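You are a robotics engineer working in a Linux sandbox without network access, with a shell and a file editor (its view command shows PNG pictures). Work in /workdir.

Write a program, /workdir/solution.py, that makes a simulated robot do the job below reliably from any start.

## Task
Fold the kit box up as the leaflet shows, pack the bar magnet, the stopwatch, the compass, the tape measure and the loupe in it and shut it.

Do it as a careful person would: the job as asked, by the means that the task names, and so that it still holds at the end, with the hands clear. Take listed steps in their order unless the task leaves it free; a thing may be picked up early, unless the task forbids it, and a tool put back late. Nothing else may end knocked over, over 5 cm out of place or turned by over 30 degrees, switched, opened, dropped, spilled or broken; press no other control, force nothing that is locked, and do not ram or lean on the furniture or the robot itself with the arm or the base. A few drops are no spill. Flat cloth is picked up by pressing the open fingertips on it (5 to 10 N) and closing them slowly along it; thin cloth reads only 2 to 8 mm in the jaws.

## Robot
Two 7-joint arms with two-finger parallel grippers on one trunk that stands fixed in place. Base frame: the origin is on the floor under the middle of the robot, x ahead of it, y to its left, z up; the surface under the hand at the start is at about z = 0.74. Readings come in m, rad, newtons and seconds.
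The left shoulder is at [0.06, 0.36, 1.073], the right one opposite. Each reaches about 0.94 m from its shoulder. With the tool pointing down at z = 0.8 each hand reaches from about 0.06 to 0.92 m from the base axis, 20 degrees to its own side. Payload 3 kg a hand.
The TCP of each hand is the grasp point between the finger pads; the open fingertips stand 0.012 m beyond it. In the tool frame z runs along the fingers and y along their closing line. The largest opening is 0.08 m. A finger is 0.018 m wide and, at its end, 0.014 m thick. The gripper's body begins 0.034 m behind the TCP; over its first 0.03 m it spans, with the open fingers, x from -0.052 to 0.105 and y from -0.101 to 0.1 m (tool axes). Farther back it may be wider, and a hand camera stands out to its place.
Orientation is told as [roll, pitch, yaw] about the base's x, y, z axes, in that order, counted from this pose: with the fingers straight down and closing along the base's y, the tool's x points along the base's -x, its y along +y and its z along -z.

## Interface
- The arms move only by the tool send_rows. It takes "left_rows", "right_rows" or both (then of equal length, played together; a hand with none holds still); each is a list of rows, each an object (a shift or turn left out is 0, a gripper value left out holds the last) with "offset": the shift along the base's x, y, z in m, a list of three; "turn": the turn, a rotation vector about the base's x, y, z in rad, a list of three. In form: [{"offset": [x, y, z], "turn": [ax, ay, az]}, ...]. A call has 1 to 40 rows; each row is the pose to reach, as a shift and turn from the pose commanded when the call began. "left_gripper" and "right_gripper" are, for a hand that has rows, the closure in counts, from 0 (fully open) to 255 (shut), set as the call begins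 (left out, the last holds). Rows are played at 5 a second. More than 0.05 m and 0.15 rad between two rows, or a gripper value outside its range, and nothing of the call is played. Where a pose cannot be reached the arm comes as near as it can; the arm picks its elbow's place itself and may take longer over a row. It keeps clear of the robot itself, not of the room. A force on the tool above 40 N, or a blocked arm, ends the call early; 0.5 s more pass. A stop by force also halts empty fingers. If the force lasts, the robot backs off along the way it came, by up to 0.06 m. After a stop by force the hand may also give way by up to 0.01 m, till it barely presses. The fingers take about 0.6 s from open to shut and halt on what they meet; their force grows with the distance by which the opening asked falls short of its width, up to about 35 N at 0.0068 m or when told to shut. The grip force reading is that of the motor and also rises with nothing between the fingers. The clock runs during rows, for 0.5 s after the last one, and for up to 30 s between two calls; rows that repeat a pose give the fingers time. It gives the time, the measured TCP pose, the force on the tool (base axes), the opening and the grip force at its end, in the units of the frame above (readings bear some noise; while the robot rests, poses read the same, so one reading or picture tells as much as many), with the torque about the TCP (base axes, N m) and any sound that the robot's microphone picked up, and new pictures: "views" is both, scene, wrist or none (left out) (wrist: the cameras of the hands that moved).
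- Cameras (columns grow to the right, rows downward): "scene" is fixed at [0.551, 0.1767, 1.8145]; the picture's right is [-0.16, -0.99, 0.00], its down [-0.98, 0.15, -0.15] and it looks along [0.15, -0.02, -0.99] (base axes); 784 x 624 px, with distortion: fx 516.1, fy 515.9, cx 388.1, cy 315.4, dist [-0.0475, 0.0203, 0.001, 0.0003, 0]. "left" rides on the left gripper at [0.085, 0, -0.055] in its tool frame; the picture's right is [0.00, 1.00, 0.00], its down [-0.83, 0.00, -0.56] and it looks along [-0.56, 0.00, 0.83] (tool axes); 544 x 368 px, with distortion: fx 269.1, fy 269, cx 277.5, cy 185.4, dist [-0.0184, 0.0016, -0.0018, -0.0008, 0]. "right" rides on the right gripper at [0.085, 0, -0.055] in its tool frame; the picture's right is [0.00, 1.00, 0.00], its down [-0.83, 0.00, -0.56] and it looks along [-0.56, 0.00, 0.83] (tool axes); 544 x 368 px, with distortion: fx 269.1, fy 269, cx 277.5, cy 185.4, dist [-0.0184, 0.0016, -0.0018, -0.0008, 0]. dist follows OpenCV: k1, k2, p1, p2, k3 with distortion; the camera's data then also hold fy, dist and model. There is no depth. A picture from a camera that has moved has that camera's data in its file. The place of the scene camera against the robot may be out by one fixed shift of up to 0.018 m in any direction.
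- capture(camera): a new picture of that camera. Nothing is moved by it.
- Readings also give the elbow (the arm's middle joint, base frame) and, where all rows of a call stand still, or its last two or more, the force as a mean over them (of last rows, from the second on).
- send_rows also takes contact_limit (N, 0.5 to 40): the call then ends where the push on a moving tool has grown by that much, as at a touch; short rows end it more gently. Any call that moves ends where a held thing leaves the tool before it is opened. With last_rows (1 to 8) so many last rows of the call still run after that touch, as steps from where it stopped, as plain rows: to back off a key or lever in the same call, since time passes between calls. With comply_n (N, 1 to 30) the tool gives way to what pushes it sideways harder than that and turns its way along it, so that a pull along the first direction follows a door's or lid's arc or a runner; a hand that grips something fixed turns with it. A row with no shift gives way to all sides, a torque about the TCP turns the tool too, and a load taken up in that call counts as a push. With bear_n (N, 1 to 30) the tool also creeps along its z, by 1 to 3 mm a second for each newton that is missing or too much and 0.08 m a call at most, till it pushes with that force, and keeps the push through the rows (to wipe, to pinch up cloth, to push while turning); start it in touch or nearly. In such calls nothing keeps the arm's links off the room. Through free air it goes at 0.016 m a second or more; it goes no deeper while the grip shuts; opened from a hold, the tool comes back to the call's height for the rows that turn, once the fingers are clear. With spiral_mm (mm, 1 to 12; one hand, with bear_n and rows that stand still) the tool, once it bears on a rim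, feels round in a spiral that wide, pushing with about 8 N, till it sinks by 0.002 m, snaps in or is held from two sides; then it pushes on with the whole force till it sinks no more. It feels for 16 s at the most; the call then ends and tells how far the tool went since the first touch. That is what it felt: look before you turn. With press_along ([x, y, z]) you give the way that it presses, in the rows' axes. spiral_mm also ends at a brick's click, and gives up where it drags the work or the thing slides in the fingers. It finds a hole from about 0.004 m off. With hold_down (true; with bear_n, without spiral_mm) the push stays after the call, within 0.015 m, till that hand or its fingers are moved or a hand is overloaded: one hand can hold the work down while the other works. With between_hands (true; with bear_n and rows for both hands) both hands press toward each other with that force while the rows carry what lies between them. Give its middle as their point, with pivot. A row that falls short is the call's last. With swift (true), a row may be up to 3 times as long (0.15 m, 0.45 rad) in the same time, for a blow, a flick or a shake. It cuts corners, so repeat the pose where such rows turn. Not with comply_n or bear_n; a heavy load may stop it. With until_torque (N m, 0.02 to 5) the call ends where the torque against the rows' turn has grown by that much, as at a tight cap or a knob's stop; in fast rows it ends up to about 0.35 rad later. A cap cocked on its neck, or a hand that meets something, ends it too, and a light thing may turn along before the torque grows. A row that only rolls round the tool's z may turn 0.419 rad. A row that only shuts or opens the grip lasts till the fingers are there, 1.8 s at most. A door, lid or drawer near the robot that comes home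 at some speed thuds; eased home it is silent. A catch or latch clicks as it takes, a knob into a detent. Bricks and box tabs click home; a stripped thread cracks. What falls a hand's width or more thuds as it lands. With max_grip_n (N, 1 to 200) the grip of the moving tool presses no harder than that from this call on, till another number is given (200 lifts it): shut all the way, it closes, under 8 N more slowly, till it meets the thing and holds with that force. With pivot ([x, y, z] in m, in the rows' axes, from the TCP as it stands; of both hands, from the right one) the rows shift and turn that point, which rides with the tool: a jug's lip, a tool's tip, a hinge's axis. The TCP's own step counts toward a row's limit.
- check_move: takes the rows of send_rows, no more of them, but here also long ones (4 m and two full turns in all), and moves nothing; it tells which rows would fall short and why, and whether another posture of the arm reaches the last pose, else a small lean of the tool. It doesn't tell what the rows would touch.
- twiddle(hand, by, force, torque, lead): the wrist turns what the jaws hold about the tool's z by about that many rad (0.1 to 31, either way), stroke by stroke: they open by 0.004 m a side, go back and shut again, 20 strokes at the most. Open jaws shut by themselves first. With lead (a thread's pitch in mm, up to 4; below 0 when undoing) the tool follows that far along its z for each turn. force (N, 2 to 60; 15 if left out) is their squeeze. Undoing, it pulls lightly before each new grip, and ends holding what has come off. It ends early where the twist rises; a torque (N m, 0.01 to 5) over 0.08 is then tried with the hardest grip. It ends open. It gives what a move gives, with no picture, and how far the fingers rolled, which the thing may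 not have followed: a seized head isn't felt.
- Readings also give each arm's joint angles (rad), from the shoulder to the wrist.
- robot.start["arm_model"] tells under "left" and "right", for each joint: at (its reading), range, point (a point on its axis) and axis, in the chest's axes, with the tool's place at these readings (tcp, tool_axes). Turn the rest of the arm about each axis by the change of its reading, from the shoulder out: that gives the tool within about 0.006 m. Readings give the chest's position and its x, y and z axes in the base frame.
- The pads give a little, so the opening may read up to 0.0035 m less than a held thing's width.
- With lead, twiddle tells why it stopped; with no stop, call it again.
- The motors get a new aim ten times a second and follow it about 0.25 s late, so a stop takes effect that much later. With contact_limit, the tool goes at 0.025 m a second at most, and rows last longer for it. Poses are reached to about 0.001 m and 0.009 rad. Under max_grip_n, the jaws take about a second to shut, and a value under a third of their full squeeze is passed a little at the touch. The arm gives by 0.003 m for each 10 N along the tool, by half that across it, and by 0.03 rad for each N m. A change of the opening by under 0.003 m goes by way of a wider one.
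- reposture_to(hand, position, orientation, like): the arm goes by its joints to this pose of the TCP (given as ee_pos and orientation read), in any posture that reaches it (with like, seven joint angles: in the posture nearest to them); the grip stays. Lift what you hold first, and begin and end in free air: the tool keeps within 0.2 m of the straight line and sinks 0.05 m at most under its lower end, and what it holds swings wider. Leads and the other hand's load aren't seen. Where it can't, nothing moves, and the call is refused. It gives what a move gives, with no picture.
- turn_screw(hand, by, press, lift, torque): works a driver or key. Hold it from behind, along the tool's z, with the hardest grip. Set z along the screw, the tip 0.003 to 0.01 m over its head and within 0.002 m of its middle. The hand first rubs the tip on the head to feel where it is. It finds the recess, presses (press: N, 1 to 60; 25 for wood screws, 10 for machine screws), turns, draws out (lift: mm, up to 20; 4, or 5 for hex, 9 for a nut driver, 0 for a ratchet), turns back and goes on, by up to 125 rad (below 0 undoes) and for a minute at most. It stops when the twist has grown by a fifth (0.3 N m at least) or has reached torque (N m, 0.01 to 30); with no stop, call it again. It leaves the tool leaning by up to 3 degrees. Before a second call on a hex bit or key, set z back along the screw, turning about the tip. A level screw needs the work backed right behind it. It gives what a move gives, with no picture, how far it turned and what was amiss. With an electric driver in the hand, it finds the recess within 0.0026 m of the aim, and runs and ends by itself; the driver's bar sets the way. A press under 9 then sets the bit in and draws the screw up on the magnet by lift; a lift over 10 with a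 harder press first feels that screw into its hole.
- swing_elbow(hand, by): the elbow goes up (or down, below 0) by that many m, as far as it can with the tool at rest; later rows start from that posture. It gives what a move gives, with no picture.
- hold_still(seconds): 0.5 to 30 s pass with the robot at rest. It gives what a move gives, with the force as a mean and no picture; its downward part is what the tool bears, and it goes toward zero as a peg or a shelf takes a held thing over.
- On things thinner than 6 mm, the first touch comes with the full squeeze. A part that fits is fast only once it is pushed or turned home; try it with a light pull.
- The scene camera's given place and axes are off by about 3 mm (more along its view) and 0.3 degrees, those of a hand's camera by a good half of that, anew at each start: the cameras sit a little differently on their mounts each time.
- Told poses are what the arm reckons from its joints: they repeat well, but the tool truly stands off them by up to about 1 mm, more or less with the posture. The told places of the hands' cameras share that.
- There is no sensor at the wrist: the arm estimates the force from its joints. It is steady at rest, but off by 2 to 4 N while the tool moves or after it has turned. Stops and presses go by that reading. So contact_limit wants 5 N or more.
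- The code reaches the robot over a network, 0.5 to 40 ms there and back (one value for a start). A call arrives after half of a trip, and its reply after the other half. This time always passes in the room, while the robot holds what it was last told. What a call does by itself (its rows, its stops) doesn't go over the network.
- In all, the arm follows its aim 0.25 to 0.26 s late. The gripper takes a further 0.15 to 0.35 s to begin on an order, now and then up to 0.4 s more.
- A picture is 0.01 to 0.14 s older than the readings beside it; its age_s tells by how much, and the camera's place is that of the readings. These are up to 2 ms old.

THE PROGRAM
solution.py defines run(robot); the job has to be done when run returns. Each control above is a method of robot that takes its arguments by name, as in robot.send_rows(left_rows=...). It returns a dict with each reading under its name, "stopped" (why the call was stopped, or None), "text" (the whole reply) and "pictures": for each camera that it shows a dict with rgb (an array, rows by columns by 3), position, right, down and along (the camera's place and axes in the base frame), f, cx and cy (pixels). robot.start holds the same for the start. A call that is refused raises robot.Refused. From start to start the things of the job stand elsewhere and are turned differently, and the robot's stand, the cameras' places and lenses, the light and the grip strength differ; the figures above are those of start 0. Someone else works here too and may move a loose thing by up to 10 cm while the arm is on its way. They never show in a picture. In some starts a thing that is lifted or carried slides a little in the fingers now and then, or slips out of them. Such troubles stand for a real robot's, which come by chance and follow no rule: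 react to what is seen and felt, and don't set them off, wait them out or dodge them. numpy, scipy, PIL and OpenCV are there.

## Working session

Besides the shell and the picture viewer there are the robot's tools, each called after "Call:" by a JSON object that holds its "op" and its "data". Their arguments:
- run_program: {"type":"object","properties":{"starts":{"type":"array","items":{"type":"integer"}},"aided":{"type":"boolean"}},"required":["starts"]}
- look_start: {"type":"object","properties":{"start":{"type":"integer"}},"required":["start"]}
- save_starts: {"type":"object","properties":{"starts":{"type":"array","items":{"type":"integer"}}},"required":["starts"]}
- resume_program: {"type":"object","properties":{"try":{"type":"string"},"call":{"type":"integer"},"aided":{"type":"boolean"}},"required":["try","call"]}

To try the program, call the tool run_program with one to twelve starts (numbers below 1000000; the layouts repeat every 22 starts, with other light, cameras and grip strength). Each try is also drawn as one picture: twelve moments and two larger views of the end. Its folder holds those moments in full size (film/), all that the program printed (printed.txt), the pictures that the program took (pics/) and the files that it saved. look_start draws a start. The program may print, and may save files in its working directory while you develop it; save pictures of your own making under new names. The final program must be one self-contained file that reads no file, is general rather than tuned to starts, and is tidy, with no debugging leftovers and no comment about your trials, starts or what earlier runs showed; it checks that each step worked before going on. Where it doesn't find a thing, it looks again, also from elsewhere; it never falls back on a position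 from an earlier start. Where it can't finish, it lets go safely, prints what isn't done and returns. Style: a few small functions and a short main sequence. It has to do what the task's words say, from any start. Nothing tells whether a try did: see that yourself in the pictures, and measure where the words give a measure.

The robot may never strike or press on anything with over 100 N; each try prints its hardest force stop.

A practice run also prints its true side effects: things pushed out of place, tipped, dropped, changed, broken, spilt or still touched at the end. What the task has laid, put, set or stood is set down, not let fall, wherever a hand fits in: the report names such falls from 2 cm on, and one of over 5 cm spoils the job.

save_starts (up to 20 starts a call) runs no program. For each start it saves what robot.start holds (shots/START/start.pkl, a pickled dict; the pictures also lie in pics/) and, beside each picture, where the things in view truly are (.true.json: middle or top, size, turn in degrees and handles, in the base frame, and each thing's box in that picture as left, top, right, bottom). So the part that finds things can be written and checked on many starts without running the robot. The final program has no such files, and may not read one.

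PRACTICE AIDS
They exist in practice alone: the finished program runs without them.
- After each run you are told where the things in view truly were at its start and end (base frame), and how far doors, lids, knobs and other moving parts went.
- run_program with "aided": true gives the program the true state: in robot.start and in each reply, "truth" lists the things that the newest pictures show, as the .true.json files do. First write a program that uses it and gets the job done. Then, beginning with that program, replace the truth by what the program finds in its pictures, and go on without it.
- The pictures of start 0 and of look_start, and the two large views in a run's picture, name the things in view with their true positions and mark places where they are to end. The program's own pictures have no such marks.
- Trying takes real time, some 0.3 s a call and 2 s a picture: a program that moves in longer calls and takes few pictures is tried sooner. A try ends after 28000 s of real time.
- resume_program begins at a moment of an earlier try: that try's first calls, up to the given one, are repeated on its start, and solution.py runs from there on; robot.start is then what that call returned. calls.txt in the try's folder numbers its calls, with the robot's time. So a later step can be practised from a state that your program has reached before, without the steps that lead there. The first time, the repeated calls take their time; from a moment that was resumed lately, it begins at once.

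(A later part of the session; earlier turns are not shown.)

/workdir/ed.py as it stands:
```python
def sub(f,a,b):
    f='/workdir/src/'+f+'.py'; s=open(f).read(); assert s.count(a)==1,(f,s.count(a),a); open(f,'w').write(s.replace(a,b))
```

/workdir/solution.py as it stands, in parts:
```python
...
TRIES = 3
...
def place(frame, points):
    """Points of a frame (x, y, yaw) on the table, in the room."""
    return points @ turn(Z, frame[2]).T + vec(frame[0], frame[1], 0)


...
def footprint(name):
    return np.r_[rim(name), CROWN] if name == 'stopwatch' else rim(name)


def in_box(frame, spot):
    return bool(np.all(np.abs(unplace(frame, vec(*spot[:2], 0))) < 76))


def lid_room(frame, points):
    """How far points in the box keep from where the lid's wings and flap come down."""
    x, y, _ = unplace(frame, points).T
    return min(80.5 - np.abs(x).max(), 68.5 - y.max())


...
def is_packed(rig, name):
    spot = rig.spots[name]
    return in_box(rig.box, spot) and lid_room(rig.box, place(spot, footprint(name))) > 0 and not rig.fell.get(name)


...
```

```bash
cd /workdir && cat src/f_*.py src/h_*.py
```

```text
# ---------------------------------------------------------------- handling the things

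SHOULDER, WRIST, REACH = vec(60, 360, 333), 180, 800
LOW, OVER_WALLS = 5, 12         # heights of the fingertips; from the second the gripper's body clears the box
BODY = np.array([(x, y, -46) for x in range(-52, 33, 12) for y in range(-100, 101, 10)]
                + [(x, y, -53) for x in range(45, 106, 12) for y in range(-45, 46, 10)])


def gripper(gap):
    """Points on the underside of the gripper, in its own axes."""
    outline = (0, 0), (7, 0), (14, 0), (19, -23), (24, -42)
    return np.r_[[(x, s * (gap / 2 + out), z) for x in (-9, 0, 9) for s in (1, -1) for out, z in outline], BODY]


def posed(at, points):
    return at[:3] + points @ axes(at[3:]).T


def reaches(hand, at):
    """Whether this pose of the room is within the arm's length and its wrist's turn, and leaves the elbow in."""
    wrist = posed(at, -WRIST * Z)
    arm = wrist - SHOULDER * (1, SIDE[hand], 1)
    twist = at[3] - np.degrees(np.arctan2(arm[1], arm[0])) + 60 * SIDE[hand]
    elbow_in = wrist[0] > min(at[0] - 5, 620) and -80 < wrist[1] * SIDE[hand] < 480
    return np.linalg.norm(arm) < REACH and abs(twist) < (125 if hand == 'left' else 150) and elbow_in


def opening(rig, name):
    """How wide the jaws open to take this thing."""
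    return THINGS[name].width + (10 if in_box(rig.box, rig.spots[name]) else 18)


def choose_grip(rig, name, space, tilts, hands=HANDS):
    """(hand, pose) of the freest grip on a thing, tilted about the jaws' line if it lies far off."""
    (x, y, direction), shape, options = rig.spots[name], gripper(opening(rig, name)), []
    heights = [OVER_WALLS] if in_box(rig.box, rig.spots[name]) else [LOW, OVER_WALLS - 1.5]
    for hand, offset, flip, tilt, z in product(hands, THINGS[name].grips, (-90, 90), tilts, heights):
        lean = lean_of(hand, turn(Z, direction + offset + flip) @ turn(Y, tilt) @ DOWNWARD)
        at = pose((x, y, z + 9 * np.sin(np.radians(abs(tilt)))), lean)
        if reaches(hand, at) and posed(at, shape)[:, 2].min() > 4:
            effort = abs(tilt) + abs(lean[0] + 45 * SIDE[hand]) / 5 + 15 * z - y * SIDE[hand]
            effort += abs(offset) * (name == 'stopwatch')
            effort += 80 * sum(abs(lean[0] - yaw) < 10 for yaw in rig.tried[name])
            options.append((space.crowding(posed(at, shape), 12) + effort, hand, at))
    for _, hand, at in sorted(options, key=lambda option: option[0])[:25]:
        if rig.can_reach(hand, level(at, min(rig.pose(hand)[2], 240)), above(at, 70), at):
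            return hand, at
    return None, None


def aim(rig, hand, name, space, tilts, at):
    """Look closely at a thing from over this grip; the grip as it is then to be."""
    rig.move(hand, level(at, 240))
    for _ in range(TRIES):
        rig.move(hand, above(at, 70))
        seen = find_things(rig.views(hand), rig.box, [name])
        if not seen or np.linalg.norm((seen[name] - rig.spots[name])[:2]) > 25:
            raise Trouble(f'the {name} is no longer where it was')
        rig.spots.update(seen)
        before, (_, at) = at, choose_grip(rig, name, space, tilts, [hand])
        if at is None:
            raise Trouble(f'the {name} is out of reach')
        if np.linalg.norm((at - before)[:2]) < 10:
            break
    return at


def pick(rig, name, space, tilts):
    """Grip a thing: the hand, its pose and the thing's foot in its axes."""
    hand, at = choose_grip(rig, name, space, tilts)
    if hand is None:
        raise Trouble(f'the {name} is out of reach')
    try:
        at = aim(rig, hand, name, space, tilts, at)
    finally:
        rig.tried[name].append(at[3])
    rig.move(hand, *[above(at, 70)] * 4, gap=opening(rig, name))
    if rig.feel(hand, at, step=3, limit=8) > 5:
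        raise Trouble(f'something is in the way of the grip on the {name}')
    if not -7 < rig.grip(hand, 0, force=20) - THINGS[name].width < 4:
        rig.grip(hand, opening(rig, name))
        raise Trouble(f'the grip on the {name} missed')
    at = rig.pose(hand)
    foot = place((*at[:2], rig.spots[name][2]), footprint(name) + 3 * in_box(rig.box, at) * Z)
    return hand, at, (foot - at[:3]) @ axes(at[3:])


def carry(rig, hand, shape, space, goal):
    """Take the held thing to the goal, as low as it safely goes, and lower it; whether it got there."""
    def free_height(at):
        return next((z for z in range(15, 160, 5) if space.room(posed(level(at, z), shape)).min() > 14), 160)

    way = np.linspace(rig.pose(hand), goal, 20)
    heights = maximum_filter1d([free_height(at) for at in way], 5) + 12
    rig.move(hand, above(way[0], 4), *map(level, way, heights), level(goal, heights[-1]), step=25)
    return rig.feel(hand, goal, step=3, limit=8) < 8


def shift(rig, name, tilts, choose_goal, taboo=()):
    """Pick a thing up and set it down where `choose_goal` says, or else where it was."""
    space, width = rig.space(name, taboo), THINGS[name].width
    hand, start, foot = pick(rig, name, space, tilts)
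    for goal in (choose_goal(rig, hand, name, space, start, foot), start):
        try:
            if rig.gap(hand) < width - 10 or carry(rig, hand, np.r_[gripper(width), foot], space, goal):
                break
        except Trouble as trouble:
            print(trouble)
    else:
        rig.feel(hand, level(rig.pose(hand), start[2]), step=3, limit=8)
    if np.linalg.norm((rig.pose(hand) - start)[:2]) > 10:
        rig.tried[name].clear()
    rig.fell[name] = rig.gap(hand) < width - 10
    rig.grip(hand, width + 7)
    rig.lift(hand, 70)


def parking_place(rig, hand, name, space, start, foot):
    """The nearest free place on the table at which the thing can be gripped upright."""
    def cost(at):
        return (space.crowding(posed(at, shape), 12) + space.crowding(posed(at, foot) * (1, 1, 0), 12)
                + space.crowding(posed(at, foot) + 8 * Z, 45) / 20 + np.linalg.norm(at - start))

    shape = gripper(THINGS[name].width + 7)
    goals = [pose((x, y * SIDE[hand], start[2] + 0.5), start[3:])
             for x in np.arange(rig.edge + 70, 850, 10) for y in range(100, 421, 10)]
    goals = [at for at in goals if reaches(hand, at) and reaches(hand, pose(at[:3] + 20 * X, UPRIGHT))]
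    return min(goals, key=cost, default=start)


def place_in_box(rig, hand, name, space, start, foot):
    """The thing's own slot in the box, or the nearest place that is free."""
    thing, options = THINGS[name], [(np.inf, start)]
    shape = np.r_[gripper(thing.width + 7), foot]
    steps = [0, -2, 2, -4, 4, -8, 8] + [s * d for d in range(14, 115, 8) for s in (1, -1)]
    for dx, dy, spin in product(steps, steps, range(-90, 270, 15)):
        tip = vec(thing.slot[0] + dx, thing.slot[1] + dy, OVER_WALLS + 1.5 * (start[2] > OVER_WALLS - 3))
        at = pose(place(rig.box, tip), (wrist_yaw(hand, rig.box[2] + thing.slot[2] - 90 + spin), 0, 0))
        if np.abs(tip[:2]).max() < 70 and lid_room(rig.box, posed(at, foot)) > 5 and reaches(hand, at):
            effort = np.hypot(dx, dy) + abs(wrap(spin, 180)) / 3 + abs(at[3] - start[3]) / 100
            options.append((effort + space.crowding(posed(at, shape), 5), at))
    return min(options, key=lambda option: option[0])[1]


def park(rig, name, taboo=()):
    shift(rig, name, range(-36, 37, 9), parking_place, taboo)


def is_packed(rig, name):
    spot = rig.spots[name]
    return in_box(rig.box, spot) and lid_room(rig.box, place(spot, footprint(name))) > 0 and not rig.fell.get(name)


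def pack(rig):
    """Set the next thing down in the box; one that cannot be gripped upright is brought nearer first."""
    rig.survey(*(name for name in THINGS if not is_packed(rig, name)))
    for name in (name for name in THINGS if not is_packed(rig, name)):
        space = rig.space(name)
        hand, at = choose_grip(rig, name, space, [0])
        if hand and space.room(posed(at, gripper(opening(rig, name)))).min() > 1:
            shift(rig, name, [0], place_in_box)
            return AGAIN
        if not in_box(rig.box, rig.spots[name]):
            park(rig, name)
            return AGAIN


def clear_work_place(rig):
    """Set aside what lies where the blank is to be slid and folded."""
    rig.survey(*THINGS)
    work = rig.work_frame(AT_EDGE)
    taboo = [corners for frame in np.linspace(rig.box, work, 12) for corners, _ in box_faces(frame, {}).values()]
    for x, ys in ((150, (-342, 203)), (205, (-295, 150))):
        taboo.append(place(work, np.array(list(product((-140, x), ys, [0])))))
    space = Space(taboo)
    for name, spot in rig.spots.items():
        if space.room(place(spot, rim(name))).min() == 0:
            park(rig, name, taboo)
            return AGAIN


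# ---------------------------------------------------------------- the job

def creases_stand(rig, creases):
    """Measure these creases (name: expected angle and its limit); whether all are within their limits."""
    rig.folds.update({name: expected for name, (expected, _) in creases.items()})
    rig.look(*creases)
    rig.folds.update({name: min(rig.folds[name], max(expected, 80) + 3) for name, (expected, _) in creases.items()})
    return all((rig.folds[name] > limit) == (expected > limit) for name, (expected, limit) in creases.items())


def insist(rig, work, creases=None, tries=TRIES):
    """Repeat a step till it goes through, asks for no further round and leaves its creases right."""
    for _ in range(tries):
        try:
            again = work(rig)
        except Trouble as trouble:
            print(trouble)
            rig.come_free()
            again = AGAIN
        if (not creases or creases_stand(rig, creases)) and not again:
            return
    raise Trouble(f'it did not work in {tries} tries')


def ears(which):
    return partial(fold_ears, which=which), {f'{end} {which} ear': (90, 55) for end in ('near', 'far')}


STEPS = [
    ('find the box and the things', get_bearings),
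    ('clear a place for the folding', clear_work_place, None, 9),
    ("slide the blank to the table's edge", slide_to_edge, None, 12),
    ('fold the far side up', fold_far_side, {'far side': (86, 76)}),
    ('fold the near side up', fold_near_side, {'near side': (86, 72)}),
    ('fold the front ears in', *ears('front')),
    ('fold the back ears in', *ears('back')),
    ('fold the front wall over the ears', fold_front, dict.fromkeys(('front', 'far side', 'near side'), (89, 77))),
    ('crease the back wall', crease_back, {'back': (10, 25)}),
    ('fold the far wing in', fold_far_wing, {'far wing': (89, 79)}),
    ('fold the near wing and the flap in', fold_near_wing_and_flap, {'near wing': (89, 76), 'flap': (77, 67)}),
    ('set the box wholly on the table', partial(set_box, inward=INWARD), {'back': (10, 60)}, 4),
    ('pack the five things', pack, None, 24),
    ('stand the lid up', stand_lid, {'back': (38, 26)}),
    ('shut the lid', shut_lid, {'back': (88, 78), 'lid': (91, 79)})]


def run(robot):
    rig = Rig(robot)
    for done, (what, *step) in enumerate(STEPS):
        try:
            insist(rig, *step)
        except (Trouble, robot.Refused) as trouble:
            print(f'Could not {what}: {trouble}.')
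            print('Not done:', '; '.join(what for what, *_ in STEPS[done:]))
            with suppress(Trouble, robot.Refused):
                rig.come_free()
                rig.withdraw(OVER_TABLE[0])
            return
    print('The box is folded, packed and shut.')
```

```bash
cd /workdir && cat src/g_*.py
```

```text
# ---------------------------------------------------------------- folding

class Stroke(namedtuple('Stroke', 'hand crease out length lean')):
    """How one finger of the open hand swings a panel, from behind its rim, round its crease."""

    def at(self, angle, slack=-2, depth=12):
        R = axes(self.lean)
        with_pad = abs(R[:, 1] @ self.out) > 0.5
        push = R[:, int(with_pad)] * -np.sign(R[:, int(with_pad)] @ self.out)
        along = ray(angle, self.out, Z)
        edge = vec(*self.crease, 2.5) + self.length * along + 1.5 * ray(angle - 90, self.out, Z)
        touch = edge + depth * (R[:, 2] if along @ push < 0 else -along) - slack * push
        return pose(touch + (40 * push if with_pad else 47 * R[:, 1] - 9 * push), self.lean)

    def aside(self, at):
        """A pose over this one, farther from the other hand and easy for the wrist."""
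        return at + (0, 35 * SIDE[self.hand], 60, 0, 0, -at[5])

    def hover(self, rig, angle=0):
        rig.move(self.hand, above(self.at(angle, 10, 16), 120), gap=OPEN)

    def get_behind(self, rig, angle=0):
        start = self.at(angle, 10, 16)
        rig.move(self.hand, self.aside(backed(start, 65)), backed(start, 65), gap=OPEN)
        rig.move(self.hand, start, step=15)

    def bend(self, rig, first, last, seconds=5, step=5):
        """Bend the crease past where it is to stay, hold it there and ease it back."""
        rig.move(self.hand, *(self.at(angle) for angle in np.arange(last, first - 1, -5)[::-1]), step=step)
        rig.wait(seconds)
        rest = last / 2 - 5
        rig.move(self.hand, *(self.at(angle, 3) for angle in np.arange(last - 5, rest, -10)),
                 self.at(rest, 6), self.at(rest, 8, -15), step=2 * step)
        at = rig.pose(self.hand)
        rig.move(self.hand, above(at, 4), above(at, 20), self.aside(at))


FAR_SIDE = Stroke('left', (86.6, 35), X, 51.6, (-90, -10, 22))
NEAR_SIDE = Stroke('left', (-86.6, 35), -X, 51.6, (-90, -10, -20))
FRONT = Stroke('left', (-71, 81.5), Y, 106, (0, -20, 0))
BACK = Stroke('right', (-61, -81.5), -Y, 204, (90, 24, 0))
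FAR_WING = Stroke('right', (82, -250), X, 42, (90, 14, 22))
NEAR_WING = Stroke('right', (-82, -254), -X, 42, (90, 24, -20))
FLAP = Stroke('right', (-61, -285.6), -Y, 43.4, (90, 24, 0))
ON_FRONT = pose((0, 163, 0), (-90, -10, 0))
ON_LID = pose((5, -176, 0), (90, -36, 0))
BY_FAR_SIDE = pose((86.6, 28, 31), (-90, -12, 0))
BY_NEAR_SIDE = pose((-86.6, -45, 28), (90, 20, 0))
SQUARE = 158                    # a crease that was held this far over springs back to about a right angle


def on_floor(pitch):
    """The right hand with one fingertip on the floor and one on the lid."""
    return pose((0, -102, 0), (0, 0, pitch))


def hold_down(rig, hand, at, force=22, gap=OPEN):
    rig.move(hand, level(at, 110), gap=gap)
    rig.press(hand, at, force)


def stands_at(rig, inward):
    return bool(np.all(np.abs(rig.box - rig.work_frame(inward)) < (6, 12, 1.5)))


def slide_to_edge(rig):
    """Slide the blank under two fingertips till its near side overhangs the table's edge."""
    rig.look()
    if not stands_at(rig, AT_EDGE):
        hold_down(rig, 'right', on_floor(-8), 15)
        moved = fit_box(rig.views('left'), rig.edge, rig.box, rig.folds)[0] - rig.box
        if np.linalg.norm(moved[:2]) < 25:
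            held, lag = rig.pose('right'), vec(0, 0, 0.3 * rig.box[2])
            rig.box = rig.work_frame(AT_EDGE)
            rig.frame = rig.box - lag
            rig.bear('right', 15, held, step=7)
        rig.lift('right', 40)
        return AGAIN


def rock(rig, hand, pivot, angle, force):
    start = rig.pose(hand)
    rig.bear(hand, force, *(pose(pivot + turn(Y, a) @ (start[:3] - pivot), start[3:] + (0, 0, a))
                            for a in np.linspace(0, angle, 11)))


def seesaw(rig, holder, at, stroke):
    """Rock the blank over the table's edge, so that the stroke's finger gets under a panel on its far side."""
    pivot = vec(rig.edge_at(at[1]), at[1], 0)
    stroke.hover(rig)
    hold_down(rig, holder, pose(pivot + 24 * X, at[3:]), 12)
    rock(rig, holder, pivot, -9.5, 12)
    closing = axes(stroke.lean)[:, 1]
    under = [pose(vec(*stroke.crease, z) + (stroke.length + out) * X - 40 * closing * np.sign(closing[0]), stroke.lean)
             for out, z in ((9, 40), (9, 6), (-11, 6))]
    rig.move(stroke.hand, under[0])
    rig.move(stroke.hand, *under[1:], step=8)
    rock(rig, holder, pivot, 10.5, 20)


def fold_far_side(rig):
    """Raise the far side partway, then hold the floor clear of its swing and bend it right over."""
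    if not stands_at(rig, AT_EDGE):
        insist(rig, slide_to_edge, tries=8)
    seesaw(rig, 'right', pose((0, -55, 0), (90, 16, 0)), FAR_SIDE)
    FAR_SIDE.bend(rig, 20, 80, seconds=0.5)
    rig.lift('right', 70)
    hold_down(rig, 'right', on_floor(-4))
    FAR_SIDE.get_behind(rig, 33)
    FAR_SIDE.bend(rig, 38, SQUARE)
    rig.let_up('right')


def fold_near_side(rig):
    hold_down(rig, 'right', on_floor(10))
    NEAR_SIDE.get_behind(rig)
    NEAR_SIDE.bend(rig, 0, SQUARE)
    rig.let_up('right')


def fold_ear(rig, hand, sx, sy):
    """Swing an ear in with a finger's corner, then pinch it against its side so that it stays square."""
    def corner(angle):
        lean = (-90 * sy, -8 * sy, sx * np.interp(angle, (25, 70), (18, 0)))
        touch = vec(sx * 89, sy * 78.3, 20) + 1.5 * ray(angle, sx * X, sy * Y) + 47 * ray(angle + 90, sx * X, sy * Y)
        return pose(touch + axes(lean) @ (9, -28 * sx * sy, 0), lean)

    def beside(x, y, z=24):
        return pose((sx * x, sy * y, z), (-90 * sy, -8 * sy, 0))

    rig.move(hand, level(corner(-36), 100), gap=56)
    rig.move(hand, corner(-36), step=25)
    rig.move(hand, *map(corner, [*range(-30, 101, 10), 100, 100, 100, 100]), step=7)
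    rig.move(hand, beside(30, 108), beside(45, 130), beside(84, 130), step=20)
    rig.move(hand, beside(84, 70), beside(78, 50), step=7)
    rig.grip(hand, 19)
    rig.wait(4)
    rig.grip(hand, 56)
    rig.move(hand, beside(84, 70), beside(84, 92), beside(84, 92, 100), step=15)


def fold_ears(rig, which):
    hand, holder, at, sy = ('left', 'right', on_floor(4), 1) if which == 'front' else ('right', 'left', ON_FRONT, -1)
    hold_down(rig, holder, at, 24)
    for end, sx in (('near', -1), ('far', 1)):
        if rig.folds.get(f'{end} {which} ear', 0) < 55:
            fold_ear(rig, hand, sx, sy)
    rig.let_up(holder)


def grip_wall(rig, hand, at, goal):
    """Pinch a wall of the box and set the box down in the frame `goal` by it."""
    rig.move(hand, level(at, 100), gap=46)
    rig.move(hand, at, step=20)
    if not 1 < rig.grip(hand, 0) < 14:
        raise Trouble('the grip on the wall missed')
    rig.box = rig.frame = goal
    rig.move(hand, at, step=8)


def release_wall(rig, hand):
    rig.grip(hand, 40)
    rig.lift(hand, 90)


def roll_front_wall(rig):
    """Raise the front wall and roll its inner wall over the ears, till the left hand straddles both."""
    def hook(y, z, roll=20):
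        return pose(vec(40, y, z) + 27 * axes((0, -roll, 0))[:, 1], (0, -roll, 0))

    def arc(y, z, radius, angles):
        return [hook(*(vec(y, z, 0) + radius * ray(angle))[:2]) for angle in angles]

    grip_wall(rig, 'right', BY_NEAR_SIDE, rig.work_frame(AT_EDGE))
    if rig.folds.get('front', 0) < 25:
        FRONT.get_behind(rig)
        FRONT.bend(rig, 0, 80, seconds=1, step=10)
    rig.move('left', hook(192, 140), hook(192, 52), gap=40)
    rig.move('left', *arc(81.5, 2.5, 92, range(30, 91, 10)), step=10)
    rig.move('left', *arc(77, 55, 39, range(100, 171, 10)), hook(37, 53), step=4)
    release_wall(rig, 'right')
    for at in (hook(38, 48, 15), hook(39, 40, 10), hook(40, 33, 6), hook(41, 22, 0)):
        rig.feel('left', at, step=2, limit=15)


def fold_front(rig):
    """Pinch the inner wall against the front wall and push it down with the palm till its tabs click home."""
    if rig.clicks and rig.folds.get('front', 0) > 77:
        return
    roll_front_wall(rig)
    rig.folds.update(top=90, inner=90)
    heard = rig.clicks
    for z, squeeze in zip((17, 15, 13, 13, 12, 11, 10, 10), (10, 10, 10, 6, 10, 4, 14, 8)):
        rig.grip('left', 28)
        rig.feel('left', pose((40, 72, z), UPRIGHT), step=2, limit=15)
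        if rig.grip('left', 0) < 11:
            rig.wait(3)
            rig.grip('left', 0, squeeze)
            for force in (12, 20, 28):
                rig.bear('left', force)
        if rig.clicks > heard:
            rig.grip('left', 14)
            rig.bear('left', 25)
            return release_wall(rig, 'left')
    rig.grip('left', OPEN)
    raise Trouble('the tabs did not click home')


def raise_lid(rig, last, seconds):
    """Hold the box by its far side at the table's edge, and bend the back wall up by the lid's rim."""
    stroke = BACK._replace(length=BACK.length + 43.4 * (rig.folds.get('flap', 0) < 45))
    angle = max(rig.folds.get('back', 0), 0)
    grip_wall(rig, 'left', BY_FAR_SIDE, rig.work_frame(AT_EDGE))
    stroke.get_behind(rig, max(angle - 5, 0))
    stroke.bend(rig, angle, last, seconds, step=12)


def crease_back(rig):
    """Crease the back wall upright, then lay it and the lid down again to have them flat for their own creases."""
    raise_lid(rig, 90, seconds=0.5)
    flat = pose((0, -190, 0), UPRIGHT)
    rig.move('right', level(rig.pose('right'), 250), *(pose((0, -150, z), UPRIGHT) for z in (250, 170)))
    rig.move('right', level(flat, 34), step=12)
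    rig.press('right', flat, 15)
    rig.wait(5)
    rig.lift('right', 90)
    release_wall(rig, 'left')


def set_box(rig, inward):
    """Set the box this far from the table's edge, unless it stands there."""
    if not stands_at(rig, inward):
        grip_wall(rig, 'left', BY_FAR_SIDE, rig.work_frame(inward))
        release_wall(rig, 'left')
        return AGAIN


def reach_lid(rig):
    """Take the left hand over the box to the lid, with the box by the edge and the right hand out of its way."""
    set_box(rig, AT_EDGE)
    FAR_WING.hover(rig)
    rig.move('left', pose((0, -60, 160), ON_LID[3:]))


def fold_far_wing(rig):
    reach_lid(rig)
    seesaw(rig, 'left', ON_LID, FAR_WING)
    FAR_WING.bend(rig, 25, SQUARE)
    rig.let_up('left')


def fold_near_wing_and_flap(rig):
    rig.straighten('right', inward=0.8)
    reach_lid(rig)
    hold_down(rig, 'left', ON_LID, 25, gap=50)
    for name, stroke, last in (('near wing', NEAR_WING, SQUARE), ('flap', FLAP, 135)):
        if rig.folds.get(name, 0) < 0.52 * last:
            rig.move('right', level(rig.pose('right'), 120))
            stroke.get_behind(rig)
            stroke.bend(rig, 0, last)
    rig.let_up('left')


def stand_lid(rig):
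    rig.look('back')
    raise_lid(rig, 90, seconds=1)
    rig.box = rig.frame = rig.work_frame(INWARD)
    rig.move('left', BY_FAR_SIDE, step=8)
    release_wall(rig, 'left')


def on_lid(angle, back=90):
    """The right hand with its front finger on the lid and its rear finger behind the back wall."""
    lean = (0, 32, 0)
    R = axes(lean)
    crease = vec(0, -81.5, 2.5) + 51.3 * ray(back, -Y, Z) + 1.5 * ray(angle - 90, -Y, Z)
    if angle < 58:
        return pose(crease + 152.8 * ray(angle, -Y, Z) + R @ (0, -54, 16), lean)
    if angle < 148:
        radius = np.interp(angle, (58, 80, 112, 148), (137, 130, 130, 91))
        return pose(crease + radius * ray(angle, -Y, Z) - 54 * R[:, 1], lean)
    y, slope = 80 * R[1, 1] - np.interp(angle, (152, 165), (88.5, 83.5)), np.radians(180 - angle)
    return pose(vec(0, y, 53.8 + (y + 81.5) * np.tan(slope) + 1.5 / np.cos(slope)) - 40 * R[:, 1], lean)


def on_flap(y, z):
    """The left hand with the leading face of its fingers here."""
    lean = (-90, -35, 0)
    return pose(vec(0, y, z) + 9 * axes(lean)[:, 0], lean)


def swing_lid(rig):
    """Swing the lid over with the right hand till its wings are in the box, which the left hand backs."""
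    start = on_lid(25, 25) - (0, 20, 0, 0, 0, 0)
    rig.play({'left': [on_flap(125, 130), on_flap(100, 47)], 'right': [above(start, 150), start]})
    rig.move('left', on_flap(84, 47), step=5)
    rig.move('right', *(on_lid(angle, angle) for angle in range(25, 91, 5)), step=20)
    rig.move('right', *map(on_lid, range(93, 130, 3)), step=10)
    rig.move('left', on_flap(130, 110), step=20)
    for angle in (136, 142, 148, 152):
        if rig.feel('right', on_lid(angle), step=3, limit=15) > 5:
            raise Trouble("the lid's wings do not go in")


def shut_lid(rig):
    """Guide the flap in behind the front wall with the left hand, and press the lid flush."""
    set_box(rig, INWARD)
    swing_lid(rig)
    rig.move('left', on_flap(110, 110), on_flap(82, 108), step=20)
    rig.move('left', on_flap(72, 104), on_flap(58, 97), step=3)
    rig.play({'left': [on_flap(64, 70)], 'right': [on_lid(165)]}, step=3)
    rig.play({'left': [on_flap(67, 70)], 'right': [on_lid(168)]}, step=1.5)
    rig.move('left', on_flap(76, 72), on_flap(130, 90), step=10)
    if rig.feel('right', on_lid(180), step=1.5, limit=15) > 6:
        raise Trouble("the lid's flap does not go in")
    rig.wait(5)
    rig.move('right', *(rig.pose('right') + (0, -y, z, 0, 0, 0) for y, z in ((4, 4), (20, 40), (90, 120))), step=15)
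    flush = pose((0, 70, 54), (-90, 0, 0))
    rig.move('left', above(flush, 50), above(flush, 25))
    rig.feel('left', above(flush, -4), step=1.5, limit=8)
    rig.wait(5)
    proud = rig.pose('left')[2] - flush[2]
    rig.lift('left', 50)
    rig.wait(3)
    if proud > 5:
        raise Trouble('the lid does not go home')
```

```bash
cd /workdir && cat ed.py mk.py && python3 - <<'EOF'
from ed import sub
sub('f_pack', """def is_packed(rig, name):
    spot = rig.spots[name]
    return in_box(rig.box, spot) and lid_room(rig.box, place(spot, footprint(name))) > 0 and not rig.fell.get(name)
""", """def is_packed(rig, name):
    \"\"\"Whether it lies in the box, clear of the lid. One that slipped in is set down anew, if it can be gripped.\"\"\"
    spot, settled = rig.spots[name], not rig.fell.get(name) or len(rig.tried[name]) >= TRIES
    return in_box(rig.box, spot) and lid_room(rig.box, place(spot, footprint(name))) > 0 and settled
""")
EOF
python3 mk.py final && awk 'length>120' solution.py; python3 -m pyflakes solution.py 2>&1 | head; wc -l solution.py; python3 mock.py | tail -5
```

```text
def sub(f,a,b):
    f='/workdir/src/'+f+'.py'; s=open(f).read(); assert s.count(a)==1,(f,s.count(a),a); open(f,'w').write(s.replace(a,b))
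"""mk.py [final] | [stop=N] [verbose] [resume=RUN:STEP[:k]]  -> solution.py"""
import sys,glob,json
a=dict((x.split('=')+[1])[:2] for x in sys.argv[1:])
src=''.join(open(f).read() for f in sorted(glob.glob('/workdir/src/*.py')))
if 'final' not in a:
    res=None
    if 'resume' in a:
        run,step,*k=a['resume'].split(':'); d=glob.glob(f'/workdir/runs/{run}*')[0]
        res=[r for r in map(json.loads,open(d+'/states.txt')) if r['step']==int(step)][int(k[0]) if k else 0]
        print('resume',d,'call',res['call'])
    src+=f"\nRESUME={res!r}\nSTOP={a.get('stop')}\nVERBOSE={'verbose' in a}\n"+open('/workdir/dbg.py').read()
    if 'extra' in a: src+=open('/workdir/'+a['extra']).read()
open('/workdir/solution.py','w').write(src); compile(src,'solution.py','exec'); print(len(src.splitlines()),'lines')
1232 lines
python3.13: No module named pyflakes
1232 solution.py
The box is folded, packed and shut.
emax 0.355 mock done 495 870
```

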